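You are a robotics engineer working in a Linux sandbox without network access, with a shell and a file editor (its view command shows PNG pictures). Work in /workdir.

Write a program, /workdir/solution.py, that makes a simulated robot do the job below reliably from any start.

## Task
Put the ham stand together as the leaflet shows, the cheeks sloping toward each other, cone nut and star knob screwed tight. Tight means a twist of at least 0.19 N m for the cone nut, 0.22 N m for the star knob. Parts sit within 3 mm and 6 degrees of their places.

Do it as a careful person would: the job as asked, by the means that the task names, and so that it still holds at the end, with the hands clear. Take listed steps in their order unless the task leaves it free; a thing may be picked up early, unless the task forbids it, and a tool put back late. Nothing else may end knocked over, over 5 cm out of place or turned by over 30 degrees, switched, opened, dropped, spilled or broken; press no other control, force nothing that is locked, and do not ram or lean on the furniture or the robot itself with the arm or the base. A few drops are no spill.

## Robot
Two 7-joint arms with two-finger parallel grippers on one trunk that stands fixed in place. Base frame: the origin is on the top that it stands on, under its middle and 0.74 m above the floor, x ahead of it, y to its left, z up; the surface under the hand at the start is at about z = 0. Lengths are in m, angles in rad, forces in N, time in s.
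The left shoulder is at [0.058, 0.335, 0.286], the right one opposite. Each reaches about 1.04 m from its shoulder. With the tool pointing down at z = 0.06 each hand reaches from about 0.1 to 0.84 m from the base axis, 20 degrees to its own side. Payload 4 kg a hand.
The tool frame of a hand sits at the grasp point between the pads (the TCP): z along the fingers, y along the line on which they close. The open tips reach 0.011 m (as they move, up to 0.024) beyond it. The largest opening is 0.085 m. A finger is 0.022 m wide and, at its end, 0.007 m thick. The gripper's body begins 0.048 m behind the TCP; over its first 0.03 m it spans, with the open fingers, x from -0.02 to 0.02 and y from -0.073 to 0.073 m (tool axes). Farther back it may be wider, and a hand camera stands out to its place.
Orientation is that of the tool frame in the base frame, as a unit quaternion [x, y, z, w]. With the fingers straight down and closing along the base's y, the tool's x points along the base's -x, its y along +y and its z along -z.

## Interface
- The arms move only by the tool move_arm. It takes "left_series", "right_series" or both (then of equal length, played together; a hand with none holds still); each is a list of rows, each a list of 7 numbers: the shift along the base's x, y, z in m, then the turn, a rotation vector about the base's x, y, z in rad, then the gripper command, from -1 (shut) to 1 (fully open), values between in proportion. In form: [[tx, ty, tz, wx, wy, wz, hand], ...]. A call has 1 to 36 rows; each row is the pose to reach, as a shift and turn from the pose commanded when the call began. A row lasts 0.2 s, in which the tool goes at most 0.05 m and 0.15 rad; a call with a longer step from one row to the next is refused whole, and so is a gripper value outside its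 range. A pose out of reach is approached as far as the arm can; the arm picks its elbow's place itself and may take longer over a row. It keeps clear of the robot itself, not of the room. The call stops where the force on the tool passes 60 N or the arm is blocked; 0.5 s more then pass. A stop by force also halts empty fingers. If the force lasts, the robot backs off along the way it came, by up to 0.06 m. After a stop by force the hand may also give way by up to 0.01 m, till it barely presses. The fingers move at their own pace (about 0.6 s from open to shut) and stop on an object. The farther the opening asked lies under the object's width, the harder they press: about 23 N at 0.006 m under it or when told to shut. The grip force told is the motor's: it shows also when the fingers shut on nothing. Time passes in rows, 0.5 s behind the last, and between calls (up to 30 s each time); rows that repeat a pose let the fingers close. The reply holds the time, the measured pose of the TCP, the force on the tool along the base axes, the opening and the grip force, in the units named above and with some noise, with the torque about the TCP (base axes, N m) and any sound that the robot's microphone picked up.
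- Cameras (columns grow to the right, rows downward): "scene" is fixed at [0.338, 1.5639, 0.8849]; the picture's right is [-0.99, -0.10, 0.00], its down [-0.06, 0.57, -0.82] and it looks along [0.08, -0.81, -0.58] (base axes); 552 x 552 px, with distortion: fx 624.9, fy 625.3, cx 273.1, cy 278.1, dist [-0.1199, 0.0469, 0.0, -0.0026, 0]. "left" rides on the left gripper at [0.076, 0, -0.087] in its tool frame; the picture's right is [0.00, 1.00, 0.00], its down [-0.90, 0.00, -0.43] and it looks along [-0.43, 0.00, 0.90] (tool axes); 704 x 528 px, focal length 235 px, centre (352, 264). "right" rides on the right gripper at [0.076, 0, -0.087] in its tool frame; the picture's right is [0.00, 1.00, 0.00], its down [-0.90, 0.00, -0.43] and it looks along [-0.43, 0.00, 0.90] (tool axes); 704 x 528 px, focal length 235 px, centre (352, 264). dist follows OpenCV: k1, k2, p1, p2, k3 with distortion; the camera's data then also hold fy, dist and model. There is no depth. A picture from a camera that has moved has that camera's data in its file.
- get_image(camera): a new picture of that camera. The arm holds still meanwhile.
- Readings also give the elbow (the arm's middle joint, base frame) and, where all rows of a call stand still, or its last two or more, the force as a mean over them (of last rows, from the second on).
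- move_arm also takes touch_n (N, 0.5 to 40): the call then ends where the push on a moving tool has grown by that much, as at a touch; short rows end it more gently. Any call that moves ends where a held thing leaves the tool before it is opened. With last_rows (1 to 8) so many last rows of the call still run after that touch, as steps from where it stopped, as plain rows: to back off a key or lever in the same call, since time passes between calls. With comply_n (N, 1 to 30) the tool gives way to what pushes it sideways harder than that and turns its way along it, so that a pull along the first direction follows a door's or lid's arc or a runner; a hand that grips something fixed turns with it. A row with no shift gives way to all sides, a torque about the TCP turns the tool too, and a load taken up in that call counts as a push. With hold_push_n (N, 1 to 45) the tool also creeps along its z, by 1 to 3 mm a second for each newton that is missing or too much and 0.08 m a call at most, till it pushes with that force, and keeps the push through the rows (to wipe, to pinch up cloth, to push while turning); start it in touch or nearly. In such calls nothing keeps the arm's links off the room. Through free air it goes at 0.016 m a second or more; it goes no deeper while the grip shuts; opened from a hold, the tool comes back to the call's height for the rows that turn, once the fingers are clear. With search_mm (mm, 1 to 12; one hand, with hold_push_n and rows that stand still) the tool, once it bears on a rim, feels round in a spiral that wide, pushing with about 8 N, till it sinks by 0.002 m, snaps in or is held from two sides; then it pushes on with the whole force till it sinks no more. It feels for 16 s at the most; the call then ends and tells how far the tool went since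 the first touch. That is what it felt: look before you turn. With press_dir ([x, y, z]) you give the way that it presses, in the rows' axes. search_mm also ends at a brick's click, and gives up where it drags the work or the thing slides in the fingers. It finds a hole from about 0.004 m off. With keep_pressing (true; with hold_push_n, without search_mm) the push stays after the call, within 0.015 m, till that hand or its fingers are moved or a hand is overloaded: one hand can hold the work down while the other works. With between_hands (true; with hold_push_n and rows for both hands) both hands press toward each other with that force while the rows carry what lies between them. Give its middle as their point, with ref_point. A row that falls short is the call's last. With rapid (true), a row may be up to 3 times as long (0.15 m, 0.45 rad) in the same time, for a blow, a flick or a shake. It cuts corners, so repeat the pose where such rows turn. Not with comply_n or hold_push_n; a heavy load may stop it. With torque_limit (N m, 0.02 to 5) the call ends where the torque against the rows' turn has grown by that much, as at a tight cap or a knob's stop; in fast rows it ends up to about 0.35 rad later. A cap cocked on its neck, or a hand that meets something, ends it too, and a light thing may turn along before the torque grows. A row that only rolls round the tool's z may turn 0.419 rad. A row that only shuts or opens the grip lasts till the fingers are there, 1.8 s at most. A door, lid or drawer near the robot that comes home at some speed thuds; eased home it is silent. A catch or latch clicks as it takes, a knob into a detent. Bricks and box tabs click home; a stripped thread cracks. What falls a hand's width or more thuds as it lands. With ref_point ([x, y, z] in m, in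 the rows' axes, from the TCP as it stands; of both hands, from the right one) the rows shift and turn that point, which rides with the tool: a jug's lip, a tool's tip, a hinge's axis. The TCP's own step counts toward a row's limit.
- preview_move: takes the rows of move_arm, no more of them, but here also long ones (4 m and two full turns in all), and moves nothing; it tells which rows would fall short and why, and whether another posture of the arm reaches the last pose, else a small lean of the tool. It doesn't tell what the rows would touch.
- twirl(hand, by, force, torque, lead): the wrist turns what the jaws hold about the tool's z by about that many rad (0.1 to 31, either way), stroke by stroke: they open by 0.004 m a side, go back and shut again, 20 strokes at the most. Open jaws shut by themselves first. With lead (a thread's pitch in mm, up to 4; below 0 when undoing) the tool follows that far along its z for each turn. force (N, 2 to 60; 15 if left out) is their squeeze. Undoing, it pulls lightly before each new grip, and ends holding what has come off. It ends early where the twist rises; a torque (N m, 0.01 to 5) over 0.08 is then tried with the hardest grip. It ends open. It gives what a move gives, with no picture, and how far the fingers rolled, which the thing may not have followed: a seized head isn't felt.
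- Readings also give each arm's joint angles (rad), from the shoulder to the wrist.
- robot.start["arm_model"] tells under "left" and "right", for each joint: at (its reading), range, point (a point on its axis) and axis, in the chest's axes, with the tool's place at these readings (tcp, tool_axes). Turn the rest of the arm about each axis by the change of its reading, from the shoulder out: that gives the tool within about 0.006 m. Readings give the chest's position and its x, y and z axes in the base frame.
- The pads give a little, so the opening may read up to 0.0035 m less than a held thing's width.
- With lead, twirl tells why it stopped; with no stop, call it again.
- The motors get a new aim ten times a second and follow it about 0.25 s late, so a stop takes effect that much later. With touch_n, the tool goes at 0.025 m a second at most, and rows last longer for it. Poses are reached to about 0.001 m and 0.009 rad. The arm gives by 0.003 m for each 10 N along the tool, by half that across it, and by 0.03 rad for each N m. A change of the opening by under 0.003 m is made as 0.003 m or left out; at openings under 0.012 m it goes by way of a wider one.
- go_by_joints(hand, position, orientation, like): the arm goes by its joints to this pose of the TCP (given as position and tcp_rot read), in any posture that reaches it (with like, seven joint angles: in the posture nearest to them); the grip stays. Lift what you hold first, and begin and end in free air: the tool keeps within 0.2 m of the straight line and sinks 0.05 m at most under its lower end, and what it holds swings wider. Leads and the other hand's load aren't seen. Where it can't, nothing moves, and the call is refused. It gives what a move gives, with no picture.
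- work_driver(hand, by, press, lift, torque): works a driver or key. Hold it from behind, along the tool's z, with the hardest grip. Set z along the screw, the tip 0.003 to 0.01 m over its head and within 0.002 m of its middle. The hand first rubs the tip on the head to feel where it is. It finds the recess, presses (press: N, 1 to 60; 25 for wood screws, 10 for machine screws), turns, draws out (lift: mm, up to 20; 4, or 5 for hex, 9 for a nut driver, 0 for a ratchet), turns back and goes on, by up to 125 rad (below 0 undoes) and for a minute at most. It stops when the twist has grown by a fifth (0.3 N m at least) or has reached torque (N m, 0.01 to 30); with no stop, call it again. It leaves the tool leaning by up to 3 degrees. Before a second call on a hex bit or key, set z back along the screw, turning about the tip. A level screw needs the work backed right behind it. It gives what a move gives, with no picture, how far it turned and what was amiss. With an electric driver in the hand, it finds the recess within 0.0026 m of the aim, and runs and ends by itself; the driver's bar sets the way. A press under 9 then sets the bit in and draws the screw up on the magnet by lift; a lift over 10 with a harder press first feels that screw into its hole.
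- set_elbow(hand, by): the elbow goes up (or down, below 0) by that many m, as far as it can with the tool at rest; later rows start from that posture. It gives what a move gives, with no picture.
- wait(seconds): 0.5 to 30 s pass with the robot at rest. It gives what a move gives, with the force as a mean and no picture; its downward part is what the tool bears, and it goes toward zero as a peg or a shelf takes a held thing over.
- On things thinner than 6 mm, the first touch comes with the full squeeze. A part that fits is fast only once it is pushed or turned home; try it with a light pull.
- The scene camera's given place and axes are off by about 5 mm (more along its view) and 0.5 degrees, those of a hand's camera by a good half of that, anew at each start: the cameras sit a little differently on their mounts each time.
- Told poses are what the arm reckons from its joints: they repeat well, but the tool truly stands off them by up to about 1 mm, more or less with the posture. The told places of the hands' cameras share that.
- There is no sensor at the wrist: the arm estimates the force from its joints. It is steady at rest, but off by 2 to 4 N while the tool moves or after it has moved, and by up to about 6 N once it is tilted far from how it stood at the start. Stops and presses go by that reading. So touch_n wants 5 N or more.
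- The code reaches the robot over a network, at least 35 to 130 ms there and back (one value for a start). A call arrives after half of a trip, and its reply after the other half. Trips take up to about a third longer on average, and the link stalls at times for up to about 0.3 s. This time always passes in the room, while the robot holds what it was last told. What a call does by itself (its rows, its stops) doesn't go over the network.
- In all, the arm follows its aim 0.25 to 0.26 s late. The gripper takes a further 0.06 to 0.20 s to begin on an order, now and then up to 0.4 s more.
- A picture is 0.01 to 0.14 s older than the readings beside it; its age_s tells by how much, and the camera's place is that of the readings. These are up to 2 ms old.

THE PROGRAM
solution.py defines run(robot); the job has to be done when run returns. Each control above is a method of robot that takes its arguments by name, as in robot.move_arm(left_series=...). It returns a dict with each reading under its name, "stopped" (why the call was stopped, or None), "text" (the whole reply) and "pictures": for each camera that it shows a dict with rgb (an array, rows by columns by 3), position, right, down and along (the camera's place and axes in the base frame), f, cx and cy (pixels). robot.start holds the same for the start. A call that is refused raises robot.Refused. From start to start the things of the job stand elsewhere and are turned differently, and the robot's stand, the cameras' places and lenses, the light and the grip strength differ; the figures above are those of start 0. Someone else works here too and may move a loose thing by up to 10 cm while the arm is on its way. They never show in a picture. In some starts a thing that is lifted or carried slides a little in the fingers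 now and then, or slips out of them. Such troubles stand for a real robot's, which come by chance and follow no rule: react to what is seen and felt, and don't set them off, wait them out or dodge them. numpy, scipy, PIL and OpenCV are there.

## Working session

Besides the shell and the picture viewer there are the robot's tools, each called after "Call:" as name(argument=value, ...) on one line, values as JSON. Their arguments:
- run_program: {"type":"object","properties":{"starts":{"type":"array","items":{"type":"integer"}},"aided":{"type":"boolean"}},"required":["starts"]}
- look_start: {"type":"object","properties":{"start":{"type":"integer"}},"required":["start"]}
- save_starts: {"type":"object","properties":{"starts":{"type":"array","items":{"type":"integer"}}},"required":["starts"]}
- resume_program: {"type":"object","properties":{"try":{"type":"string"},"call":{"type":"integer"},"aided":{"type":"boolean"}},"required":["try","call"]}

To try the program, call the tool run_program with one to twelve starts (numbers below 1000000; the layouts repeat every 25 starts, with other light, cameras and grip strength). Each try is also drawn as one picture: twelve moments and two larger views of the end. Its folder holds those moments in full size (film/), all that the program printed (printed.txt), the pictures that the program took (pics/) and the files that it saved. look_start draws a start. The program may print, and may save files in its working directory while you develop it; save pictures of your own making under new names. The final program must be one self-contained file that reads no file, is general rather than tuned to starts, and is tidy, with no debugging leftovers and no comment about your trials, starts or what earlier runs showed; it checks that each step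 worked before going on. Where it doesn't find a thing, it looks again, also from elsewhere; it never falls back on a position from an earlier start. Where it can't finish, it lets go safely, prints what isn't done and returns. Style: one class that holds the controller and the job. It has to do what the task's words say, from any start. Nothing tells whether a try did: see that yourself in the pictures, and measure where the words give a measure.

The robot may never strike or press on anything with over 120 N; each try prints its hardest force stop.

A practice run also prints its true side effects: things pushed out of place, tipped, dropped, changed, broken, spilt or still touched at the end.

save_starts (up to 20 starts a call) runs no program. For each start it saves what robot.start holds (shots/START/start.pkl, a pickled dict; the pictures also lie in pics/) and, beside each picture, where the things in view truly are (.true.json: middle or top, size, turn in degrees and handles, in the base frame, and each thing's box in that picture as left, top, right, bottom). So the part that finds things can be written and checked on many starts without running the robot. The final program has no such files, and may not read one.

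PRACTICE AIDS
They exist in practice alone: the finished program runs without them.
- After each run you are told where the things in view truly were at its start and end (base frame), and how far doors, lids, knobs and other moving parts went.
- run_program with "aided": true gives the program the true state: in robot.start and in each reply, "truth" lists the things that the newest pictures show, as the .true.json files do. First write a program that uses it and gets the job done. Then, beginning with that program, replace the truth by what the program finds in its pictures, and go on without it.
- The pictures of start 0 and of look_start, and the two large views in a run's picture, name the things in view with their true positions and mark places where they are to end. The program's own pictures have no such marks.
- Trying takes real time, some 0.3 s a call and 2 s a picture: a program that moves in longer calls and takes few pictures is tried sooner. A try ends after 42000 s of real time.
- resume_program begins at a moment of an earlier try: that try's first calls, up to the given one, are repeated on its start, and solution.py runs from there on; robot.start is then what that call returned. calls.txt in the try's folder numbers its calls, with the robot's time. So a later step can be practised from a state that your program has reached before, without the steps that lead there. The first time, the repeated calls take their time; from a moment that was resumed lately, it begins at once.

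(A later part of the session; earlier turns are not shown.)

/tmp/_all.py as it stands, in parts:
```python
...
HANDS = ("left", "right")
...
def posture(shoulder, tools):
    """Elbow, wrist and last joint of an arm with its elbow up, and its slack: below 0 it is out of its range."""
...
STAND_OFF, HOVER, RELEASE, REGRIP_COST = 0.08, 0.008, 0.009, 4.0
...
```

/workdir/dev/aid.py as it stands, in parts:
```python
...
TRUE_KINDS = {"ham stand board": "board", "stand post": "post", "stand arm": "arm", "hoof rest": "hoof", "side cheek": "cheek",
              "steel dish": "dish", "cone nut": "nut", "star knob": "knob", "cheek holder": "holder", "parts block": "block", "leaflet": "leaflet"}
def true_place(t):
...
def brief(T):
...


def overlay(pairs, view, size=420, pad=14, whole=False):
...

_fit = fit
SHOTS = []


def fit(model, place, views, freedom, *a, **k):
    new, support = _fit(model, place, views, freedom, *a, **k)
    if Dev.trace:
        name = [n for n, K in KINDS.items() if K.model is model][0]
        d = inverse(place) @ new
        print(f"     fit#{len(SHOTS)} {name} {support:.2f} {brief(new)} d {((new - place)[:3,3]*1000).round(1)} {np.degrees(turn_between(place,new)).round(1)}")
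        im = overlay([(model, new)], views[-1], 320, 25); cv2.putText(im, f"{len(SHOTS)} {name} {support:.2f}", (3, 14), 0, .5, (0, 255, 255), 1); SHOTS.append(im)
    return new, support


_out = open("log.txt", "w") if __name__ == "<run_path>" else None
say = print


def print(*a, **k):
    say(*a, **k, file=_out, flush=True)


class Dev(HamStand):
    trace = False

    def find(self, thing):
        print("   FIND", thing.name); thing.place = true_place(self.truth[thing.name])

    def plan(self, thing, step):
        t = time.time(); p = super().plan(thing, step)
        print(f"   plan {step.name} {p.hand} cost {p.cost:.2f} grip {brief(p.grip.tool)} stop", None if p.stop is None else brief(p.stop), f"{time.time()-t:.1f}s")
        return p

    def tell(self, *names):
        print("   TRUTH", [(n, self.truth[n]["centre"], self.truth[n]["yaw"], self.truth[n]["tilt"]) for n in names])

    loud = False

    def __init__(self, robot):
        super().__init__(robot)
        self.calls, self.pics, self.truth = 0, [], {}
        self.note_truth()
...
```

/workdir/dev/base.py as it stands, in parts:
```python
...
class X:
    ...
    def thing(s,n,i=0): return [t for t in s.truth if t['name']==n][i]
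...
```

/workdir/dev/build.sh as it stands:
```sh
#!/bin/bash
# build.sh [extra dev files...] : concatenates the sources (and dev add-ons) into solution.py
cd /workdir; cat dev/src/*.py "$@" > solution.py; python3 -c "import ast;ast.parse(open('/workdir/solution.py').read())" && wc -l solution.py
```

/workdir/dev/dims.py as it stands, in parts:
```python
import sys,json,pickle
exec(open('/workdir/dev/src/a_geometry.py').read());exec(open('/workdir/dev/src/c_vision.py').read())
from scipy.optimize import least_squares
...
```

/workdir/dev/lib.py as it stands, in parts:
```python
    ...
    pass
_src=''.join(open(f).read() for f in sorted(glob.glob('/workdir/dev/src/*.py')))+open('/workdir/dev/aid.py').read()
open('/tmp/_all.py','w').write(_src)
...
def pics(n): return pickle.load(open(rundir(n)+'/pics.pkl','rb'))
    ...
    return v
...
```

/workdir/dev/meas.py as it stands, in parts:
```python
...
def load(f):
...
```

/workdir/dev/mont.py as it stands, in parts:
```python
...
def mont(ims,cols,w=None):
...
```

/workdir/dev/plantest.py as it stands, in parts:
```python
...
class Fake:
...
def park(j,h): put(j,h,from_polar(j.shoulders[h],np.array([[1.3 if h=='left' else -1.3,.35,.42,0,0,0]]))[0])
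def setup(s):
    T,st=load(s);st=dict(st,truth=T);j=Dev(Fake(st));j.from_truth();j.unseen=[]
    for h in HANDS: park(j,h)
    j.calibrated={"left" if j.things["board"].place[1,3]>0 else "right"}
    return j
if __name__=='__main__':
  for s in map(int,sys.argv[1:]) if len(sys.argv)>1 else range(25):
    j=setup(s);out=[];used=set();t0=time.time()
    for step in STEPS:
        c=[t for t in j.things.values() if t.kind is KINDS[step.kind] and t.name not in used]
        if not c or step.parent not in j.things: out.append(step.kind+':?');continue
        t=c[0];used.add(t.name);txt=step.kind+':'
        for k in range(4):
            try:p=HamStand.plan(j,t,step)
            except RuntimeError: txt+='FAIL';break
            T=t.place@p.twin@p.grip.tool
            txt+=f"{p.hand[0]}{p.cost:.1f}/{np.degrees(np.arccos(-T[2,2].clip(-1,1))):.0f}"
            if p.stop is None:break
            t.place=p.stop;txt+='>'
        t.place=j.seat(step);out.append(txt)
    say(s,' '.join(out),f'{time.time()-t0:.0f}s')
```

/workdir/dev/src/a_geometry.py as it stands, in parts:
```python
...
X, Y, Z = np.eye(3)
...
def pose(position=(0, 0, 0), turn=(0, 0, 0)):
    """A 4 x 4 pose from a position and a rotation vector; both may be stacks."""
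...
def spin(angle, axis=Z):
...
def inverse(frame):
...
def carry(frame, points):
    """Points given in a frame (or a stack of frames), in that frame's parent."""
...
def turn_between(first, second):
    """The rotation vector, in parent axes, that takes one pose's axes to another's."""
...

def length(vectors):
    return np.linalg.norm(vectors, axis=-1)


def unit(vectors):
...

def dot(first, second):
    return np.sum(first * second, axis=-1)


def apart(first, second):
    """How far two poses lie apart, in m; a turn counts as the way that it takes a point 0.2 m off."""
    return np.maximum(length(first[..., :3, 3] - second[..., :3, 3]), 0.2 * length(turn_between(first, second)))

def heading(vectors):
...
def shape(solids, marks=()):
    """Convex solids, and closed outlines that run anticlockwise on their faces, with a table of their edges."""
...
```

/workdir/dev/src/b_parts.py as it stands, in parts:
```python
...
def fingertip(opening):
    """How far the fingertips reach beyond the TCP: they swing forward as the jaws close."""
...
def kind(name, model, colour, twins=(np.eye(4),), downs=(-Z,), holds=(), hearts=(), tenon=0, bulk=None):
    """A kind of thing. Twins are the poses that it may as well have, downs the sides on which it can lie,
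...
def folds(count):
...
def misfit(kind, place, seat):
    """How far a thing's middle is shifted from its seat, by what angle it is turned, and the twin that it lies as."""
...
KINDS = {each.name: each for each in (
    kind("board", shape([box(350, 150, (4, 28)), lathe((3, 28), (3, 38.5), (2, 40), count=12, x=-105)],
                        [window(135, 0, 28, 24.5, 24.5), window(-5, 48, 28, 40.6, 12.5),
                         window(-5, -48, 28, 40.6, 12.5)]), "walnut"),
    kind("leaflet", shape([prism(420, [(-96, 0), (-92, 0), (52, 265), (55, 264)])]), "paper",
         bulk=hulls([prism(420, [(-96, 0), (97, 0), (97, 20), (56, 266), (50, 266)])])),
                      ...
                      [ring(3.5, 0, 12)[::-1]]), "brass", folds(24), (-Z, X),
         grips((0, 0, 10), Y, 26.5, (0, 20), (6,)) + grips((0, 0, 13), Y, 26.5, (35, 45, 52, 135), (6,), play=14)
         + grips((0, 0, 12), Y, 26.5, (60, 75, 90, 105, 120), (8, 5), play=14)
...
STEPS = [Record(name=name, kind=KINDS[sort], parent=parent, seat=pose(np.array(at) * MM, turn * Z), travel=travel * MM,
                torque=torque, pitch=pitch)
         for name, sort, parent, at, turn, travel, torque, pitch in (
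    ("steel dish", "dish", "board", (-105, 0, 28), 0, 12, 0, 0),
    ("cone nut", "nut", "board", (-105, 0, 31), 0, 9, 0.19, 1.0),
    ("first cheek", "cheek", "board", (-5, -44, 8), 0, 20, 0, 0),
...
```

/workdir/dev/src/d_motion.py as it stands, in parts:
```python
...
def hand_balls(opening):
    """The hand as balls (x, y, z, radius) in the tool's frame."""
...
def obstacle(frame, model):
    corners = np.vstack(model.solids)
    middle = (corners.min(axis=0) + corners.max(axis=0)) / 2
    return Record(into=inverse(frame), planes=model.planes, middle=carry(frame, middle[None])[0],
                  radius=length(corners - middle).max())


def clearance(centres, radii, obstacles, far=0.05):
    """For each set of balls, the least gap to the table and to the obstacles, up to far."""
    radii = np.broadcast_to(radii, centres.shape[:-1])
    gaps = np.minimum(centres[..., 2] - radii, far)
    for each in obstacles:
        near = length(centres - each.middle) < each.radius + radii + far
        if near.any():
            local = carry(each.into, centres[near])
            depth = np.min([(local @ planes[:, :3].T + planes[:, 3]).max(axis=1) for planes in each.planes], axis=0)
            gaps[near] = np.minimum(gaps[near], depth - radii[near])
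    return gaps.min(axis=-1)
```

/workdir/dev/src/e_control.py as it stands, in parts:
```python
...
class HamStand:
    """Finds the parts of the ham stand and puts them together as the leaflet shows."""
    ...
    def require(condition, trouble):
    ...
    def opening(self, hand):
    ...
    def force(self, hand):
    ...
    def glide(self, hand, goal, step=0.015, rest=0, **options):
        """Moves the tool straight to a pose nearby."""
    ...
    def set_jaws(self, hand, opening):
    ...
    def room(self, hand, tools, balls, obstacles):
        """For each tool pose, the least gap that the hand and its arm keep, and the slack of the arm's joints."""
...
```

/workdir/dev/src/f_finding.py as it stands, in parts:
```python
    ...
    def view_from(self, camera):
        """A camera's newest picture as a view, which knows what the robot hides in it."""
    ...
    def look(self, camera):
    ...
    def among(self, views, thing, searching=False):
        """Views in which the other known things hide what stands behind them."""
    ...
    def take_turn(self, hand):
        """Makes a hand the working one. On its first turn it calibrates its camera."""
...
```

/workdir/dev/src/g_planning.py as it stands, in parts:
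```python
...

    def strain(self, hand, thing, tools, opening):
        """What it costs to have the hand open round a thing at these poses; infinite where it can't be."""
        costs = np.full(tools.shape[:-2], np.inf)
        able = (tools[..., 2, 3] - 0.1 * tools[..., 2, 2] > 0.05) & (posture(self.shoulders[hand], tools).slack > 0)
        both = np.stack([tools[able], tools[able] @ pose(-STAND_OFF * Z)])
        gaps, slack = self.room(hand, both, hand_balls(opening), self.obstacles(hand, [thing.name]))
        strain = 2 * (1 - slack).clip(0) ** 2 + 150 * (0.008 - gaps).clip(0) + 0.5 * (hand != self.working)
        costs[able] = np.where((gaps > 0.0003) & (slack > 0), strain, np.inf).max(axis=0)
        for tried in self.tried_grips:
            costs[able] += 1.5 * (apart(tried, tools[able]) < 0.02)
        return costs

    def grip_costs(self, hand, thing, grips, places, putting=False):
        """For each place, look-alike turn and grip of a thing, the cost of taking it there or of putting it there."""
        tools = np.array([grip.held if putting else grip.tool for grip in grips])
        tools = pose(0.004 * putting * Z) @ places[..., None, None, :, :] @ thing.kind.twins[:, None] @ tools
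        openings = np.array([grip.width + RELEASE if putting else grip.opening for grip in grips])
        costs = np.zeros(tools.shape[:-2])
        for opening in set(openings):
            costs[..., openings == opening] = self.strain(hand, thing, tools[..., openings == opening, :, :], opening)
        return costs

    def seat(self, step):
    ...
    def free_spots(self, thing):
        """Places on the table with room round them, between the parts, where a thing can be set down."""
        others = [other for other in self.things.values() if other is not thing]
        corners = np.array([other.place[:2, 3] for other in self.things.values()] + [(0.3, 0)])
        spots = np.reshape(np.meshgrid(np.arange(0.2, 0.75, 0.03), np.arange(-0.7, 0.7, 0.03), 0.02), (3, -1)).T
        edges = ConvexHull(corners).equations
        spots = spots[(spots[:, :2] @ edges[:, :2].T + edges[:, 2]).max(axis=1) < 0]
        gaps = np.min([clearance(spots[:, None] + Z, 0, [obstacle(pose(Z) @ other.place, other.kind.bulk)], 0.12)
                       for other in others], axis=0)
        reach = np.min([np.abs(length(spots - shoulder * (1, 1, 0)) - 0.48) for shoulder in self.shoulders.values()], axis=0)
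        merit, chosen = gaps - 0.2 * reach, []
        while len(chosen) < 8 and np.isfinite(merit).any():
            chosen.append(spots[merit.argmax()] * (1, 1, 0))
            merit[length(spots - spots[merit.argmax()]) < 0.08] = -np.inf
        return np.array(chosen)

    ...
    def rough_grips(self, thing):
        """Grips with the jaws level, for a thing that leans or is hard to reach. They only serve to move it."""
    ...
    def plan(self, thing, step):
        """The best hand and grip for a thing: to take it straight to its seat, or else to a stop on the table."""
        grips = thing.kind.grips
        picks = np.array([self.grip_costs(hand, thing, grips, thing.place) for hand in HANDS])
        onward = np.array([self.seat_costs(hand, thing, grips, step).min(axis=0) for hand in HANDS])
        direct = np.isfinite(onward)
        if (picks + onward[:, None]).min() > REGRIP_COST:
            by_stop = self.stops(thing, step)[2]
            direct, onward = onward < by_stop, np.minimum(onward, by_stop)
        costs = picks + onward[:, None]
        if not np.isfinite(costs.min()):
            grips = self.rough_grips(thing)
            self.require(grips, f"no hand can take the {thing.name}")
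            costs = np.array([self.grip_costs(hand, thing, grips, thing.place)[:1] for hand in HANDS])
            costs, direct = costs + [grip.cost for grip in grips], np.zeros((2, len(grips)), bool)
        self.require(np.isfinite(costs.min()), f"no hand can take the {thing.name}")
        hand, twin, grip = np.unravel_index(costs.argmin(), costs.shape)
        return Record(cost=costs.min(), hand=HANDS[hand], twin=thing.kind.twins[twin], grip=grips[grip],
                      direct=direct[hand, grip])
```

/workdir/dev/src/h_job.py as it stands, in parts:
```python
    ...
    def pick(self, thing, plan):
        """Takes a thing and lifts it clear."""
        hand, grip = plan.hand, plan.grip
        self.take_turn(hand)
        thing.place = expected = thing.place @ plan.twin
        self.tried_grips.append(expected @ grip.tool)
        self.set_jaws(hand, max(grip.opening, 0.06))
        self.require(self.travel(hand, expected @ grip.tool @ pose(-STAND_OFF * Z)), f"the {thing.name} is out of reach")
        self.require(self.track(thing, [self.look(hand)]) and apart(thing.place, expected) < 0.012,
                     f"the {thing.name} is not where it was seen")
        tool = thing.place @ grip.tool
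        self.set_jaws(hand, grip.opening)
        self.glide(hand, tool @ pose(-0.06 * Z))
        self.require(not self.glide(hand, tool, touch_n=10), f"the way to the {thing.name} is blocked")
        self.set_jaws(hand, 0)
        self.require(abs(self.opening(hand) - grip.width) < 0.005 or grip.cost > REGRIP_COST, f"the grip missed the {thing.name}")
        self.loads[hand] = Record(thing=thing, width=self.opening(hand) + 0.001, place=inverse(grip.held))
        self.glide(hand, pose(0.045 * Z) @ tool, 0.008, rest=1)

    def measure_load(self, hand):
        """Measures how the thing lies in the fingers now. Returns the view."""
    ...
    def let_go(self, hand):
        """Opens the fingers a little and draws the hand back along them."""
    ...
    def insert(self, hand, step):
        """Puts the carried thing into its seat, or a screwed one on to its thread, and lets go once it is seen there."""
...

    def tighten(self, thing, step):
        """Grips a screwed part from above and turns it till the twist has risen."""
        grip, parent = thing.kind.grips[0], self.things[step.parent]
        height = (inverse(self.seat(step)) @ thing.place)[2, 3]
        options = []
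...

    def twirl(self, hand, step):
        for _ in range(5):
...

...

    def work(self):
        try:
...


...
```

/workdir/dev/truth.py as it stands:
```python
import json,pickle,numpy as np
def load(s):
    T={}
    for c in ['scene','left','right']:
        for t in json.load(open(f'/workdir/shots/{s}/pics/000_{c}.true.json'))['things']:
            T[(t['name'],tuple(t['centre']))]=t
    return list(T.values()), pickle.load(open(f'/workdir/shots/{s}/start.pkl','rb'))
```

```bash
cd /workdir && python3 - <<'EOF'
s=open('dev/aid.py').read()
a=s.index("_fit = fit")
s=s[:a]+'''SHOTS = []
_out = open("log.txt", "w") if __name__ == "<run_path>" else None
say = print


def print(*a, **k):
    say(*a, **k, file=_out, flush=True)


def mm(v):
    return "[" + " ".join(f"{1000 * x:.1f}" for x in v) + "]"


class Dev(HamStand):
    loud = False

    def __init__(self, robot):
        super().__init__(robot)
        self.calls, self.pics, self.truth, self.troubles = 0, [], {}, []
        self.note_truth()

    def note_truth(self):
        for t in self.state.get("truth") or []:
            k = TRUE_KINDS.get(t["name"])
            if k == "cheek":
                old = [n for n in self.truth if n.startswith("cheek")]
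                d = [np.linalg.norm(np.subtract(self.truth[n]["centre"], t["centre"])) for n in old]
                k = old[int(np.argmin(d))] if old and (min(d) < .02 or len(old) == 2) else "cheek" + str(len(old))
            if k: self.truth[k] = t

    def from_truth(self):
        names = dict(zip(["dish", "nut", "cheek0", "cheek1", "post", "arm", "knob", "hoof"], [s.name for s in STEPS]))
        for n, t in self.truth.items():
            self.things[names.get(n, n)] = Record(name=names.get(n, n), kind=KINDS[TRUE_KINDS[t["name"]]], place=true_place(t))

    def terr(self, kind, place):
        corners = carry(place, np.vstack(kind.model.solids)); mid = carry(place, kind.middle[None])[0]
        T = [t for n, t in self.truth.items() if n.startswith(kind.name)]
        if not T: return f"at {mm(mid)} z{place[:3,2].round(2)}"
        t = min(T, key=lambda t: length(mid - t["centre"]))
        e = mid - t["centre"]
        tilt = np.degrees(np.arccos(np.clip(place[2, 2], -1, 1)))
        yaw = (np.degrees(heading(place[:3, 0])) - t["yaw"] + 45) % 90 - 45
        return f"err {mm(e)} tilt {tilt:.0f}/{t['tilt']} dyaw {0 if kind.round else yaw:.0f}" + (" <<<BAD" if length(e) > .008 and kind.name != "leaflet" else "")

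    def shot(self, thing, place, view, text):
        im = overlay([(thing.kind.model, place)], view, 300, 25); cv2.putText(im, f"{len(SHOTS)} {thing.kind.name} {text}", (3, 14), 0, .5, (0, 255, 255), 1)
        SHOTS.append(cv2.imencode(".jpg", im)[1]); return f"#{len(SHOTS) - 1}"

    def seek(self, thing, views, centre, radius, tumbled=False):
        t = time.time(); place, merit = super().seek(thing, views, centre, radius, tumbled)
        print(f"    seek {thing.name} v{len(views)} r{radius:.2f}{' tumbled' * tumbled} merit {merit:.2f}", self.terr(thing.kind, place), self.shot(thing, place, views[-1], f"{merit:.2f}"), f"{time.time()-t:.1f}s")
        return place, merit

    def regain(self, thing, views, spread, freedom, pivot):
        t = time.time(); place, merit = super().regain(thing, views, spread, freedom, pivot)
        d = inverse(pivot)[:3, :3] @ (carry(place, thing.kind.middle[None]) - carry(thing.place, thing.kind.middle[None]))[0]
        print(f"    {'inhand' if freedom is GRIPPED else 'regain'} {thing.name} merit {merit:.2f} moved {mm(d)} {np.degrees(length(turn_between(place, thing.place))):.1f}deg",
              self.terr(thing.kind, place), self.shot(thing, place, views[-1], f"{merit:.2f}"), f"{time.time()-t:.1f}s")
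        return place, merit

    def track(self, thing, views):
        old = thing.place; place, support = fit(thing.kind.model, thing.place, self.among(views, thing), LYING)
        ok = super().track(thing, views)
        print(f"    track {thing.name} {support:.2f} moved {mm((place - old)[:3, 3])} {np.degrees(turn_between(old, place)).round(1)}", self.terr(thing.kind, place), self.shot(thing, place, views[-1], f"{support:.2f}"))
        return ok

    def calibrate(self, views):
        super().calibrate(views); m = views[0].mount
        print("    calibrate", len(views), mm(m[:3, 3]), np.degrees(turn_between(np.eye(4), m)).round(2), self.terr(KINDS["board"], self.things["board"].place))

    def plan(self, thing, step):
        t = time.time(); p = super().plan(thing, step)
        tool = thing.place @ p.twin @ p.grip.tool
        print(f"   plan {step.name} {p.hand} cost {p.cost:.2f} direct {p.direct} grip {mm(p.grip.tool[:3,3])} z{p.grip.tool[:3,2].round(2)} w{p.grip.width} lean {np.degrees(np.arccos(-tool[2,2].clip(-1,1))):.0f} {time.time()-t:.1f}s")
        return p

    def inspect(self, thing, step):
        r = super().inspect(thing, step); shift, turn, _ = misfit(thing.kind, thing.place, self.seat(step))
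        print(f"   inspect {step.name} {r[0]} {mm(shift)} {np.degrees(turn):.1f}deg"); return r

    def lower(self, hand, depth):
        r = super().lower(hand, depth); load = self.loads[hand]
        if getattr(self, "aim", None) is not None: print(f"    lower {r} {mm((load.thing.place - self.aim)[:3, 3])} F{self.force(hand)}")
        return r

    def feel_in(self, hand, step, seat):
        self.aim = seat
        try: super().feel_in(hand, step, seat)
        finally: self.aim = None

    def recover(self, step):
        self.troubles.append(f"{step.kind.name}:{self.calls}"); print("!! TROUBLE", self.calls, traceback.format_exc().strip().split("\\n")[-1]); super().recover(step)

    def do_step(self, step):
        print("=====", step.name, "call", self.calls, "t", self.state["clock"]); self.save(step.name.replace(" ", "_")); super().do_step(step)

    def locate(self, thing):
        print("   locate", thing.name, self.calls); return super().locate(thing)

    def set_down(self, hand, step):
        print("   set_down", self.calls); return super().set_down(hand, step)

    def review(self):
        super().review(); view = self.view_from(self.working)

    def order(self, control, **a):
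        self.calls += 1
        r = super().order(control, **a)
        self.note_truth()
        hand = a.get("hand") or ("left" if "left_series" in a else "right")
        if control == "get_image":
            self.pics.append(dict({k: v for k, v in self.state["pictures"][a["camera"]].items() if k != "rgb"}, camera=a["camera"], truth=self.state.get("truth"), call=self.calls,
                                  state={k: v for k, v in self.state.items() if k.startswith(("left_", "right_"))}, things={n: t.place.copy() for n, t in self.things.items()},
                                  mount=self.mounts[a["camera"]].copy()))
        elif (r and "as much as was asked" not in r) or self.loud or ("reach" in self.state["text"] and control != "set_elbow") or control not in ("move_arm", "set_elbow"):
            extra = " | ".join(l for l in self.state["text"].split("\\n") if not l.startswith(("left_", "right_", "chest", "clock", "left joints", "right joints")))
            print(f"  [{self.calls}] {control}", {k: v for k, v in a.items() if "series" not in k}, mm(self.state[hand + "_position"]), "F", self.state[hand + "_wrist_force"],
                  "T", self.state[hand + "_wrist_torque"], "w", self.opening(hand), self.state[hand + "_grasp_force"], extra)
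        elif "sound" in self.state["text"]:
            print(f"  [{self.calls}] SOUND", [l for l in self.state["text"].split("\\n") if "sound" in l])
        return r

    def travel(self, hand, goal):
        ok = super().travel(hand, goal)
        if not ok: print(f"  [{self.calls}] travel FAILED", hand, brief(goal), self.state[hand + "_joint angles"], f"slack {posture(self.shoulders[hand], goal).slack:.2f}")
        return ok

    def save(self, name="state"):
        things = {n: (t.kind.name, t.place) for n, t in self.things.items()}
        pickle.dump(dict(things=things, built=list(self.built), mounts=self.mounts, jaws=self.jaws, working=self.working, calibrated=self.calibrated, calls=self.calls), open(f"{name}.pkl", "wb"))

    def restore(self, path):
        d = pickle.load(open(path, "rb"))
        self.things = {n: Record(name=n, kind=KINDS[k], place=p) for n, (k, p) in d.pop("things").items()}
        self.built = {n: self.things[n] for n in d.pop("built")}; self.unseen = []
        vars(self).update(d)

    def dump(self):
        pickle.dump(self.pics, open("pics.pkl", "wb")); pickle.dump(SHOTS, open("fits.pkl", "wb"))
        say("built", len(self.built), "calls", self.calls, "troubles", *self.troubles)


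def run(robot):
    j = Dev(robot)
    try: j.work()
    except Exception: print(traceback.format_exc()); say(traceback.format_exc()[-400:])
    finally: j.dump()
'''
open('dev/aid.py','w').write(s)
EOF
cat > dev/fits.py <<'EOF'
import sys,glob,pickle,cv2
from mont import mont
# fits.py RUN START idx...
d=f'/workdir/runs/{int(sys.argv[1]):03d}_start{sys.argv[2]}';S=pickle.load(open(d+'/fits.pkl','rb'))
idx=[]
for a in sys.argv[3:]:
    idx+=list(range(int(a.split('-')[0]),int(a.split('-')[-1])+1))
cv2.imwrite('/workdir/v/a.png',mont([cv2.imdecode(S[i],1) for i in idx],min(5,len(idx))))
EOF
python3 - <<'EOF'
s=open('/workdir/dev/plantest.py').read()
a=s.index("def setup(s):")
s=s[:a]+'''def setup(s):
    T,st=load(s);st=dict(st,truth=T);j=Dev(Fake(st));j.from_truth();j.unseen=[]
    for h in HANDS: park(j,h)
    j.working="left" if j.things["board"].place[1,3]>0 else "right";j.calibrated={j.working}
    return j
if __name__=='__main__':
  for s in map(int,sys.argv[1:]) if len(sys.argv)>1 else range(25):
    j=setup(s);out=[];t0=time.time()
    for step in STEPS:
        if step.name not in j.things or step.parent not in j.things: out.append(step.kind.name+':?');continue
        t=j.things[step.name];txt=step.kind.name+':'
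        for k in range(4):
            try:p=HamStand.plan(j,t,step)
            except RuntimeError: txt+='FAIL';break
            T=t.place@p.twin@p.grip.tool
            txt+=f"{p.hand[0]}{p.cost:.0f}/{np.degrees(np.arccos(-T[2,2].clip(-1,1))):.0f}"
            if p.direct:break
            stops,rest,_=j.stops(t,step)
            c=j.grip_costs(p.hand,t,[p.grip],stops,True)[...,0].min(1)+rest
            if not np.isfinite(c.min()): txt+='ROUGH';c=rest
            t.place=stops[c.argmin()];txt+='>'
        t.place=j.seat(step);out.append(txt)
    say(s,' '.join(out),f'{time.time()-t0:.0f}s')
'''
open('/workdir/dev/plantest.py','w').write(s)
EOF
cd dev && (python3 plantest.py $(seq 0 12) > /tmp/p1.txt 2>&1 & python3 plantest.py $(seq 13 24) > /tmp/p2.txt 2>&1; wait; cat /tmp/p1.txt /tmp/p2.txt)
```

```text
0 dish:l2/50 nut:l7/0>l2/55 cheek:l1/30 cheek:l0/15 post:l0/0 arm:l1/15 knob:l1/15 hoof:l1/0 40s
1 dish:r3/38 nut:r3/38 cheek:r0/0 cheek:r0/0 post:r0/0 arm:r1/0 knob:r1/30 hoof:r1/15 2s
2 dish:r2/38 nut:r7/15>r2/55 cheek:r2/30 cheek:r0/0 post:r0/0 arm:r1/0 knob:? hoof:r1/15 40s
3 dish:r2/38 nut:r4/45 cheek:r2/30 cheek:r4/15>r0/0 post:r0/0 arm:r0/0 knob:r0/0 hoof:r0/0 19s
4 dish:r2/50 nut:r7/0>r2/55 cheek:r0/0 cheek:r0/15 post:r0/0 arm:r0/0 knob:r0/15 hoof:r1/15 48s
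5 dish:r2/50 nut:r2/45 cheek:r0/0 cheek:r0/0 post:r0/0 arm:r0/0 knob:r0/15 hoof:r1/15 1s
6 dish:r2/50 nut:r7/0>r2/45 cheek:r2/15 cheek:r1/15 post:r0/0 arm:r1/0 knob:r0/0 hoof:r1/15 62s
7 dish:r2/50 nut:FAIL cheek:r1/30 cheek:r0/0 post:r0/0 arm:r0/0 knob:r0/0 hoof:r1/15 19s
8 dish:r2/50 nut:r6/0>r2/55 cheek:r0/30 cheek:r0/0 post:r0/0 arm:r0/0 knob:r0/0 hoof:r1/15 44s
9 dish:r2/38 nut:l4/45 cheek:r3/30 cheek:r0/0 post:r0/15 arm:r5/15>r1/15 knob:r0/15 hoof:r1/0 10s
10 dish:r2/50 nut:r7/30>r2/55 cheek:r0/0 cheek:r0/0 post:r0/30 arm:r0/0 knob:r0/0 hoof:r1/15 36s
11 dish:r2/38 nut:r2/45 cheek:r0/15 cheek:r2/30 post:r0/0 arm:r1/0 knob:r0/0 hoof:r1/15 1s
12 dish:r2/50 nut:r2/45 cheek:r1/30 cheek:r0/0 post:r0/0 arm:r0/0 knob:r0/0 hoof:r1/15 2s
13 dish:r2/38 nut:r7/15>r2/55 cheek:r1/30 cheek:r0/0 post:r0/0 arm:r0/0 knob:r0/0 hoof:r1/15 42s
14 dish:r2/50 nut:r7/15>r2/55 cheek:r3/30 cheek:r3/30 post:r0/0 arm:r0/0 knob:r0/15 hoof:r1/45 37s
15 dish:r2/38 nut:r8/15>r2/55 cheek:r18/57>r0/0 cheek:r14/43>r0/0 post:r0/0 arm:r0/0 knob:r0/0 hoof:r1/15 77s
16 dish:r2/50 nut:r7/15>r2/55 cheek:r0/0 cheek:r0/15 post:r0/15 arm:r2/15 knob:r0/15 hoof:r0/0 48s
17 dish:r2/50 nut:r7/0>r2/45 cheek:r0/0 cheek:r0/0 post:r0/0 arm:r1/0 knob:r0/0 hoof:r1/15 36s
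18 dish:r2/50 nut:r8/0>r2/45 cheek:r0/0 cheek:r0/0 post:r0/0 arm:r0/0 knob:r0/0 hoof:r1/0 44s
19 dish:r2/50 nut:r3/38 cheek:r0/0 cheek:r1/30 post:r0/0 arm:r2/15 knob:r0/0 hoof:r1/30 2s
20 dish:r2/50 nut:r7/45>r2/45 cheek:r0/15 cheek:r0/0 post:r0/0 arm:r0/0 knob:r0/15 hoof:r1/15 39s
21 dish:r2/50 nut:r7/0>r2/45 cheek:r0/0 cheek:r0/30 post:r0/0 arm:r1/0 knob:r0/0 hoof:r0/0 18s
22 dish:r2/50 nut:r10/30>r2/55 cheek:r0/0 cheek:r1/45 post:r0/0 arm:r1/0 knob:r0/0 hoof:r1/30 15s
23 dish:r2/50 nut:r6/0>r2/55 cheek:r2/30 cheek:r0/0 post:r0/0 arm:r0/0 knob:r0/0 hoof:r1/30 17s
24 dish:l2/50 nut:l7/0>l2/55 cheek:l0/15 cheek:l0/15 post:l1/30 arm:l1/15 knob:l0/15 hoof:r6/0>l1/15 27s
```

```bash
cd /workdir/dev && cat > /tmp/t.py <<'EOF'
import sys;sys.path.insert(0,'/workdir/dev')
from plantest import *
import cProfile,pstats
j=setup(4);t=j.things['cone nut']
cProfile.run('j.stops(t,STEPS[1])','/tmp/prof');pstats.Stats('/tmp/prof').sort_stats('tottime').print_stats(6)
for s,n in ((7,'cone nut'),(22,'cone nut'),(15,'first cheek'),(15,'second cheek')):
    j=setup(s);t=j.things[n];say(s,brief(t.place),length((t.place[:3,3]-j.shoulders['right'])[:2]),np.degrees(heading(t.place[:3,3]-j.shoulders['right'])), t.place[:3,2])
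EOF
python3 /tmp/t.py 2>&1 | grep -v '^$' | cut -c1-160
```

```text
Thu Dec 31 01:58:15 2026    /tmp/prof
         51782 function calls in 9.282 seconds
   Ordered by: internal time
   List reduced from 169 to 6 due to restriction <6>
   ncalls  tottime  percall  cumtime  percall filename:lineno(function)
     3261    4.559    0.001    4.559    0.001 {method 'reduce' of 'numpy.ufunc' objects}
       40    3.412    0.085    8.670    0.217 /tmp/_all.py:733(clearance)
      514    0.354    0.001    0.357    0.001 /tmp/_all.py:37(carry)
       28    0.045    0.002    0.205    0.007 /tmp/_all.py:605(posture)
       14    0.040    0.003    0.042    0.003 /tmp/_all.py:718(limb_balls)
7 [ 0.9557 -0.4452  0.0132] z[ 0.616 -0.788  0.   ] yaw -52.00 0.9030697641197344 -7.331444472689045 [ 0.6157 -0.788   0.    ]
22 [ 0.9034 -0.5822  0.0132] z[ 0.982 -0.191  0.   ] yaw -11.00 0.8803216792984072 -16.660193300379355 [ 0.9816 -0.1908  0.    ]
15 [ 0.799 -0.678  0.   ] z[0. 0. 1.] yaw -145.00 0.8167479476558236 -25.219045727981975 [0. 0. 1.]
15 [ 0.813 -0.516  0.   ] z[0. 0. 1.] yaw 93.00 0.7755349186206897 -13.876770387846884 [0. 0. 1.]
```

```bash
cd /workdir/dev && python3 - <<'EOF'
p='src/a_geometry.py';s=open(p).read()
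s=s.replace('''def length(vectors):
    return np.linalg.norm(vectors, axis=-1)
''','''def dot(first, second):
    return np.einsum("...i,...i->...", first, second)


def length(vectors):
    return np.sqrt(dot(vectors, vectors))
''').replace('''def dot(first, second):
    return np.sum(first * second, axis=-1)


''','')
open(p,'w').write(s)
p='src/d_motion.py';s=open(p).read()
s=s.replace('''    return Record(into=inverse(frame), planes=model.planes, middle=carry(frame, middle[None])[0],
                  radius=length(corners - middle).max())''','''    return Record(planes=[planes @ inverse(frame) for planes in model.planes], middle=carry(frame, middle[None])[0],
                  radius=length(corners - middle).max())''')
s=s.replace('''        if near.any():
            local = carry(each.into, centres[near])
            depth = np.min([(local @ planes[:, :3].T + planes[:, 3]).max(axis=1) for planes in each.planes], axis=0)
''','''        if near.any():
            points = np.vstack([centres[near].T, np.ones(near.sum())])
            depth = np.min([(planes @ points).max(axis=0) for planes in each.planes], axis=0)
''')
open(p,'w').write(s)
p='src/g_planning.py';s=open(p).read()
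s=s.replace("while len(chosen) < 8 and","while len(chosen) < 6 and")
open(p,'w').write(s)
EOF
cat > /tmp/t.py <<'EOF'
import sys;sys.path.insert(0,'/workdir/dev')
from plantest import *
j=setup(4);t=j.things['cone nut'];t0=time.time();j.stops(t,STEPS[1]);say(time.time()-t0)
j=setup(7);t=j.things['cone nut'];G=j.rough_grips(t);T=t.place@np.array([g.tool for g in G]);sl=posture(j.shoulders['right'],T).slack
say(len(G),(sl>0).sum(),{n:brief(x.place) for n,x in j.things.items() if n in('leaflet','board','holder')})
T=T[sl>0];G=[g for g,s in zip(G,sl) if s>0]
for o,n in [([],'none')]+[([obstacle(x.place,x.kind.bulk)],n) for n,x in j.things.items() if x is not t]:
    say(n,j.room('right',T,hand_balls(.045),o)[0].max().round(4),end='; ')
EOF
python3 /tmp/t.py 2>&1 | grep -v '^$' | cut -c1-460
```

```text
2.803417682647705
1680 46 {'board': '[ 0.551 -0.23  -0.002] z[0. 0. 1.] yaw -134.00', 'leaflet': '[ 0.408 -0.535  0.   ] z[0. 0. 1.] yaw 137.00'}
none 0.0032; board 0.0032; post 0.0032; arm 0.0032; hoof rest 0.0032; first cheek -0.0085; second cheek 0.0032; steel dish 0.0032; star knob 0.0032; leaflet 0.0032; block 0.0032; 
```

```bash
cd /workdir/dev && python3 - <<'EOF'
p='src/g_planning.py';s=open(p).read()
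a=s.index("        if not np.isfinite(costs.min()):")
s=s[:a]+'''        if not np.isfinite(costs.min()) and (rough := self.rough_grips(thing)):
            grips, direct = rough, np.zeros((2, len(rough)), bool)
            costs = np.array([self.grip_costs(hand, thing, grips, thing.place)[:, :] for hand in HANDS])[:, :1]
            costs += [grip.cost for grip in grips]
        hand, twin, grip = np.unravel_index(costs.argmin(), costs.shape)
        return Record(cost=costs.min(), hand=HANDS[hand], twin=thing.kind.twins[twin], grip=grips[grip],
                      direct=direct[hand, grip])

    def plan_turning(self, thing, step):
        """The best hand and pose for turning a screwed part: upright if that can be, with room for a whole stroke."""
        grip, options = thing.kind.grips[0], []
        height = (thing.place - self.seat(step))[2, 3]
        upright = pose(height * Z) @ self.seat(step) @ folds(24) @ grip.tool
        pads = pose(carry(upright[0], (fingertip(grip.width) - 0.006) * Z[None])[0])
        for hand, lean in itertools.product(HANDS, np.radians([0, 2, 4, 5, 6, 7, 8, 9, 10, 12])):
            across = np.cross(unit((pads[:3, 3] - self.shoulders[hand]) * (1, 1, 0)), Z)
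            tools = pads @ spin(lean, across) @ inverse(pads) @ upright
            costs = ndimage.maximum_filter1d(self.strain(hand, thing, tools, grip.opening), 11, mode="wrap") + 30 * lean
            options.append(Record(cost=costs.min(), hand=hand, grip=grip, tool=tools[costs.argmin()]))
        return min(options, key=lambda option: option.cost)
'''
s=s.replace('''            costs = np.array([self.grip_costs(hand, thing, grips, thing.place)[:, :] for hand in HANDS])[:, :1]
            costs += [grip.cost for grip in grips]
''','''            tools = thing.place @ np.array([grip.tool for grip in grips])
            costs = np.array([[self.strain(hand, thing, tools, np.array([grip.opening for grip in grips]))] for hand in HANDS])
            costs += [grip.cost for grip in grips]
''')
# strain takes an opening for each pose
s=s.replace('''    def strain(self, hand, thing, tools, opening):
        """What it costs to have the hand open round a thing at these poses; infinite where it can't be."""
        costs = np.full(tools.shape[:-2], np.inf)
        able = (tools[..., 2, 3] - 0.1 * tools[..., 2, 2] > 0.05) & (posture(self.shoulders[hand], tools).slack > 0)
        both = np.stack([tools[able], tools[able] @ pose(-STAND_OFF * Z)])
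        gaps, slack = self.room(hand, both, hand_balls(opening), self.obstacles(hand, [thing.name]))
        strain = 2 * (1 - slack).clip(0) ** 2 + 150 * (0.008 - gaps).clip(0) + 0.5 * (hand != self.working)
        costs[able] = np.where((gaps > 0.0003) & (slack > 0), strain, np.inf).max(axis=0)
        for tried in self.tried_grips:
            costs[able] += 1.5 * (apart(tried, tools[able]) < 0.02)
        return costs
''','''    def strain(self, hand, thing, tools, openings):
        """What it costs to have the hand open round a thing at these poses; infinite where it can't be."""
        costs, obstacles = np.full(tools.shape[:-2], np.inf), self.obstacles(hand, [thing.name])
        within = (tools[..., 2, 3] - 0.1 * tools[..., 2, 2] > 0.05) & (posture(self.shoulders[hand], tools).slack > 0)
        for opening in np.unique(openings):
            able = within & (openings == opening)
            both = np.stack([tools[able], tools[able] @ pose(-STAND_OFF * Z)])
            gaps, slack = self.room(hand, both, hand_balls(opening), obstacles)
            strain = 2 * (1 - slack).clip(0) ** 2 + 150 * (0.008 - gaps).clip(0) + 0.5 * (hand != self.working)
            costs[able] = np.where((gaps > 0.0003) & (slack > 0), strain, np.inf).max(axis=0)
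        for tried in self.tried_grips:
            near = length(tools[..., :3, 3] - tried[:3, 3]) < 0.02
            costs[near] += 1.5 * (dot(tools[near][:, :3, 1:3], tried[:3, 1:3]).sum(axis=1) > 1.98)
        return costs
''')
s=s.replace('''        openings = np.array([grip.width + RELEASE if putting else grip.opening for grip in grips])
        costs = np.zeros(tools.shape[:-2])
        for opening in set(openings):
            costs[..., openings == opening] = self.strain(hand, thing, tools[..., openings == opening, :, :], opening)
        return costs
''','''        return self.strain(hand, thing, tools, [grip.width + RELEASE if putting else grip.opening for grip in grips])
''').replace("np.array([grip.opening for grip in grips]))]","[grip.opening for grip in grips])]").replace("within & (openings == opening)","within & np.equal(openings, opening)")
open(p,'w').write(s)

p='src/h_job.py';s=open(p).read()
a=s.index("    def tighten(");b=s.index("    def twirl(")
s=s[:a]+'''    def tighten(self, thing, step, plan):
        """Grips a screwed part from above and turns it till the twist has risen."""
        hand, parent = plan.hand, self.things[step.parent]
        tool = inverse(parent.place) @ plan.tool
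        self.take_turn(hand)
        self.set_jaws(hand, 0.06)
        self.require(self.travel(hand, parent.place @ tool @ pose(-0.05 * Z)), f"the {thing.name} is out of reach")
        self.require(self.track(parent, [self.look(hand)]), f"the {parent.name} is not where it was")
        self.set_jaws(hand, plan.grip.opening)
        self.require(not self.glide(hand, parent.place @ tool, touch_n=10), f"the way to the {thing.name} is blocked")
        tight = self.twirl(hand, step)
        self.let_go(hand)
        return tight

'''+s[b:]
a=s.index("    def do_step(");b=s.index("    def work(")
s=s[:a]+'''    def shift(self, thing, step, plan):
        """Moves a thing to a free spot on the table."""
        self.pick(thing, plan)
        with contextlib.suppress(RuntimeError):
            self.measure_load(plan.hand)
        self.set_down(plan.hand, step)

    def clear_way(self, thing, step, planner):
        """Moves aside the loose part that keeps the hands from a thing."""
        loose = [other for other in STEPS if other is not step and other.name not in self.built]
        for other in sorted(loose, key=lambda other: length((self.things[other.name].place - thing.place)[:2, 3]))[:3]:
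            blocker = self.things.pop(other.name)
            helps = np.isfinite(planner(thing, step).cost)
            self.things[other.name] = blocker
            if helps:
                self.locate(blocker)
                self.shift(blocker, other, self.plan(blocker, other))
                return self.locate(blocker)
        raise RuntimeError(f"no hand can get at the {thing.name}")

    def do_step(self, step):
        """Works at one step of the leaflet till the part is seen in its place."""
        thing, tight, trouble = self.things[step.name], False, "it did not come to sit in its place"
        for _ in range(14):
            try:
                in_line, height = self.inspect(thing, step)
                if in_line and height < 0.003 and (tight or not step.torque):
                    self.built[step.name] = thing
                    return
                on_thread = in_line and step.torque and height < step.travel
                planner = self.plan_turning if on_thread else self.plan
                plan = planner(thing, step)
                if not np.isfinite(plan.cost):
                    self.clear_way(thing, step, planner)
                elif on_thread:
                    tight = self.tighten(thing, step, plan)
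                elif plan.direct:
                    self.pick(thing, plan)
                    self.measure_load(plan.hand)
                    self.insert(plan.hand, step)
                else:
                    self.shift(thing, step, plan)
            except (RuntimeError, self.robot.Refused) as error:
                trouble = error
                print(f"{step.name}: {trouble}; trying again")
                self.recover(step)
                self.review()
        raise RuntimeError(f"{step.name}: {trouble}")

'''+s[b:]
s=s.replace('''        hand, grip = plan.hand, plan.grip
        self.take_turn(hand)
''','''        hand, grip = plan.hand, plan.grip
        self.require(np.isfinite(plan.cost), f"no hand can get at the {thing.name}")
        self.take_turn(hand)
''')
open(p,'w').write(s)
s=open('plantest.py').read()
s=s.replace("""            try:p=HamStand.plan(j,t,step)
            except RuntimeError: txt+='FAIL';break
""","""            p=HamStand.plan(j,t,step)
            if not np.isfinite(p.cost): txt+='FAIL';break
""").replace("t.place=j.seat(step);out.append(txt)","""t.place=j.seat(step)
        if step.torque:
            p=j.plan_turning(t,step);txt+=f"~{p.hand[0]}{p.cost:.1f}/{np.degrees(np.arccos(-p.tool[2,2].clip(-1,1))):.0f}"
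        out.append(txt)""")
open('plantest.py','w').write(s)
EOF
python3 plantest.py 7 11 15 22 24 0; cd ..; dev/build.sh dev/aid.py
```

```text
7 dish:r2/50 nut:FAIL~r0.9/0 cheek:r1/30 cheek:r0/0 post:r0/0 arm:r0/0 knob:r0/0~r0.0/0 hoof:r1/15 3s
11 dish:r2/38 nut:r2/45~linf/0 cheek:r0/15 cheek:r2/30 post:r0/0 arm:r1/0 knob:r0/0~r0.0/0 hoof:r1/15 0s
15 dish:r2/38 nut:r8/15>r2/55~r0.9/0 cheek:r18/57>r0/0 cheek:r14/43>r0/0 post:r0/0 arm:r0/0 knob:r0/0~r0.0/0 hoof:r1/15 10s
22 dish:r2/50 nut:r10/30>r2/55~r0.9/0 cheek:r0/0 cheek:r1/45 post:r0/0 arm:r1/0 knob:r0/0~r0.0/0 hoof:r1/30 4s
24 dish:l2/50 nut:l7/0>l2/55~l0.9/0 cheek:l0/15 cheek:l0/15 post:l1/30 arm:l1/15 knob:l0/15~l0.3/0 hoof:r6/0>l1/15 7s
0 dish:l2/50 nut:l7/0>l2/55~l0.9/0 cheek:l1/30 cheek:l0/15 post:l0/0 arm:l1/15 knob:l1/15~l0.0/0 hoof:l1/0 4s
1717 solution.py
```

```bash
cd /workdir/dev && python3 - <<'EOF'
p='src/b_parts.py';s=open(p).read()
s=s.replace("grips((0, 0, 10), Y, 26.5, (0, 20), (6,)) + grips((0, 0, 13), Y, 26.5, (35, 45, 52, 135), (6,), play=14)","grips((0, 0, 13), Y, 26.5, (0, 20, 35, 45, 52, 135), (6,), play=14)")
open(p,'w').write(s)
p='src/g_planning.py';s=open(p).read()
s=s.replace('''        height = (thing.place - self.seat(step))[2, 3]
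        upright = pose(height * Z) @ self.seat(step) @ folds(24) @ grip.tool
''','''        upright = self.seat(step) @ folds(24) @ grip.tool
''').replace("hand=hand, grip=grip, tool=tools[costs.argmin()]))","hand=hand, grip=grip,\n                                  tool=pose((thing.place - self.seat(step))[2, 3] * Z) @ tools[costs.argmin()]))")
open(p,'w').write(s)
EOF
python3 plantest.py 11 4; cd ..; dev/build.sh dev/aid.py
```

```text
11 dish:r2/38 nut:r2/45~r5.9/7 cheek:r0/15 cheek:r2/30 post:r0/0 arm:r1/0 knob:r0/0~r0.0/0 hoof:r1/15 0s
4 dish:r2/50 nut:r7/0>r2/55~r0.5/0 cheek:r0/0 cheek:r0/15 post:r0/0 arm:r0/0 knob:r0/15~r0.0/0 hoof:r1/15 7s
1717 solution.py
```

Call:
run_program(starts=[104,113,121], aided=true)

```text
start 104: the program ran to its end; ended at 27 s after 13 calls; force stops 0; side effects: none; picture: runs/019_start104/film.png
truly, at the start (base frame, m): ham stand board middle [0.543, -0.251, 0.02], turned 143.0 degrees; stand post middle [0.319, 0.148, 0.1], turned 98.0 degrees; stand arm middle [0.263, -0.002, 0.009], turned 106.0 degrees; hoof rest middle [0.136, -0.088, 0.049], turned 147.0 degrees; side cheek middle [0.504, -0.477, 0.039], turned 56.0 degrees; side cheek middle [0.749, -0.48, 0.039], turned -171.0 degrees; steel dish middle [0.845, -0.377, 0.008], turned -105.0 degrees; cone nut middle [0.684, -0.436, 0.014], turned 178.0 degrees; star knob middle [0.114, 0.017, 0.014], turned -59.0 degrees; leaflet middle [0.31, -0.539, 0.133], turned 139.0 degrees; parts block middle [0.182, -0.118, 0.013], turned 147.0 degrees; cheek holder middle [0.686, -0.545, 0.013], turned 135.0 degrees
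truly, at the end (base frame, m): ham stand board middle [0.543, -0.251, 0.02], turned 143.0 degrees; stand post middle [0.319, 0.148, 0.1], turned 98.0 degrees; stand arm middle [0.263, -0.002, 0.009], turned 106.0 degrees; hoof rest middle [0.136, -0.088, 0.049], turned 147.0 degrees; side cheek middle [0.504, -0.477, 0.039], turned 56.0 degrees; side cheek middle [0.749, -0.48, 0.039], turned -171.0 degrees; steel dish middle [0.845, -0.377, 0.008], turned -105.0 degrees; cone nut middle [0.684, -0.436, 0.014], turned 178.0 degrees; star knob middle [0.114, 0.017, 0.014], turned -59.0 degrees; leaflet middle [0.31, -0.539, 0.133], turned 139.0 degrees
(views, board.place[:3, 3], 0.55), 0.4, views))
                                    ~~~~~~~~~~~~~~~^^^^^^^^^^^^^^^^^^^^^^^^^^^^^^^^^
  File "solution.py", line 995, in least_seen
    need *= np.exp(-shown * view.focal / length(local) / 400)
                   ^^^^^^
TypeError: The numpy boolean negative, the `-` operator, is not supported, use the `~` operator or the logical_not function instead.

built 0 calls 13 troubles

start 113: the program ran to its end; ended at 25 s after 12 calls; force stops 0; side effects: none; picture: runs/019_start113/film.png
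truly, at the start (base frame, m): ham stand board middle [0.564, -0.358, 0.02], turned -145.0 degrees; stand post middle [0.265, 0.001, 0.1], turned 95.0 degrees; stand arm middle [0.393, -0.069, 0.009], turned 102.0 degrees; hoof rest middle [0.183, -0.115, 0.049], turned 117.0 degrees; side cheek middle [0.817, -0.557, 0.039], turned -98.0 degrees; side cheek middle [0.588, -0.673, 0.039], turned -92.0 degrees; steel dish middle [0.725, -0.489, 0.008], turned 133.0 degrees; cone nut middle [0.698, -0.718, 0.014], turned 148.0 degrees; star knob middle [0.51, -0.157, 0.014], turned -3.0 degrees; leaflet middle [0.274, -0.557, 0.133], turned 134.0 degrees; cheek holder middle [0.686, -0.615, 0.013], turned 135.0 degrees; parts block middle [0.209, -0.164, 0.013], turned 117.0 degrees
truly, at the end (base frame, m): ham stand board middle [0.564, -0.358, 0.02], turned -145.0 degrees; stand post middle [0.265, 0.001, 0.1], turned 95.0 degrees; stand arm middle [0.393, -0.069, 0.009], turned 102.0 degrees; hoof rest middle [0.183, -0.115, 0.049], turned 117.0 degrees; side cheek middle [0.817, -0.557, 0.039], turned -98.0 degrees; side cheek middle [0.588, -0.673, 0.039], turned -92.0 degrees; steel dish middle [0.725, -0.489, 0.008], turned 133.0 degrees; cone nut middle [0.698, -0.718, 0.014], turned 148.0 degrees; star knob middle [0.51, -0.157, 0.014], turned -3.0 degrees; leaflet middle [0.274, -0.557, 0.133], turned 134.0 degrees; cheek holder middle [0.686, -0.615, 0.013], turned 135.0 degrees
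(views, board.place[:3, 3], 0.55), 0.4, views))
                                    ~~~~~~~~~~~~~~~^^^^^^^^^^^^^^^^^^^^^^^^^^^^^^^^^
  File "solution.py", line 995, in least_seen
    need *= np.exp(-shown * view.focal / length(local) / 400)
                   ^^^^^^
TypeError: The numpy boolean negative, the `-` operator, is not supported, use the `~` operator or the logical_not function instead.

built 0 calls 12 troubles

start 121: the program ran to its end; ended at 22 s after 10 calls; force stops 0; side effects: none; picture: runs/019_start121/film.png
truly, at the start (base frame, m): ham stand board middle [0.51, -0.264, 0.02], turned -151.0 degrees; stand post middle [0.287, -0.248, 0.1], turned 151.0 degrees; stand arm middle [0.218, 0.08, 0.009], turned 60.0 degrees; hoof rest middle [0.27, -0.057, 0.049], turned 118.0 degrees; side cheek middle [0.555, -0.469, 0.039], turned -169.0 degrees; side cheek middle [0.775, -0.711, 0.039], turned -103.0 degrees; steel dish middle [0.75, -0.442, 0.008], turned -60.0 degrees; cone nut middle [0.613, -0.588, 0.014], turned 165.0 degrees; star knob middle [0.405, -0.041, 0.014], turned -37.0 degrees; leaflet middle [0.328, -0.537, 0.133], turned 131.0 degrees; cheek holder middle [0.721, -0.58, 0.013], turned 135.0 degrees; parts block middle [0.296, -0.105, 0.013], turned 118.0 degrees
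truly, at the end (base frame, m): ham stand board middle [0.51, -0.264, 0.02], turned -151.0 degrees; stand post middle [0.287, -0.248, 0.1], turned 151.0 degrees; stand arm middle [0.218, 0.08, 0.009], turned 60.0 degrees; hoof rest middle [0.27, -0.057, 0.049], turned 118.0 degrees; side cheek middle [0.555, -0.469, 0.039], turned -169.0 degrees; side cheek middle [0.775, -0.711, 0.039], turned -103.0 degrees; steel dish middle [0.75, -0.442, 0.008], turned -60.0 degrees; cone nut middle [0.613, -0.588, 0.014], turned 165.0 degrees; star knob middle [0.405, -0.041, 0.014], turned -37.0 degrees; leaflet middle [0.328, -0.537, 0.133], turned 131.0 degrees; parts block middle [0.296, -0.105, 0.013], turned 118.0 degrees
(views, board.place[:3, 3], 0.55), 0.4, views))
                                    ~~~~~~~~~~~~~~~^^^^^^^^^^^^^^^^^^^^^^^^^^^^^^^^^
  File "solution.py", line 995, in least_seen
    need *= np.exp(-shown * view.focal / length(local) / 400)
                   ^^^^^^
TypeError: The numpy boolean negative, the `-` operator, is not supported, use the `~` operator or the logical_not function instead.

built 0 calls 10 troubles
```

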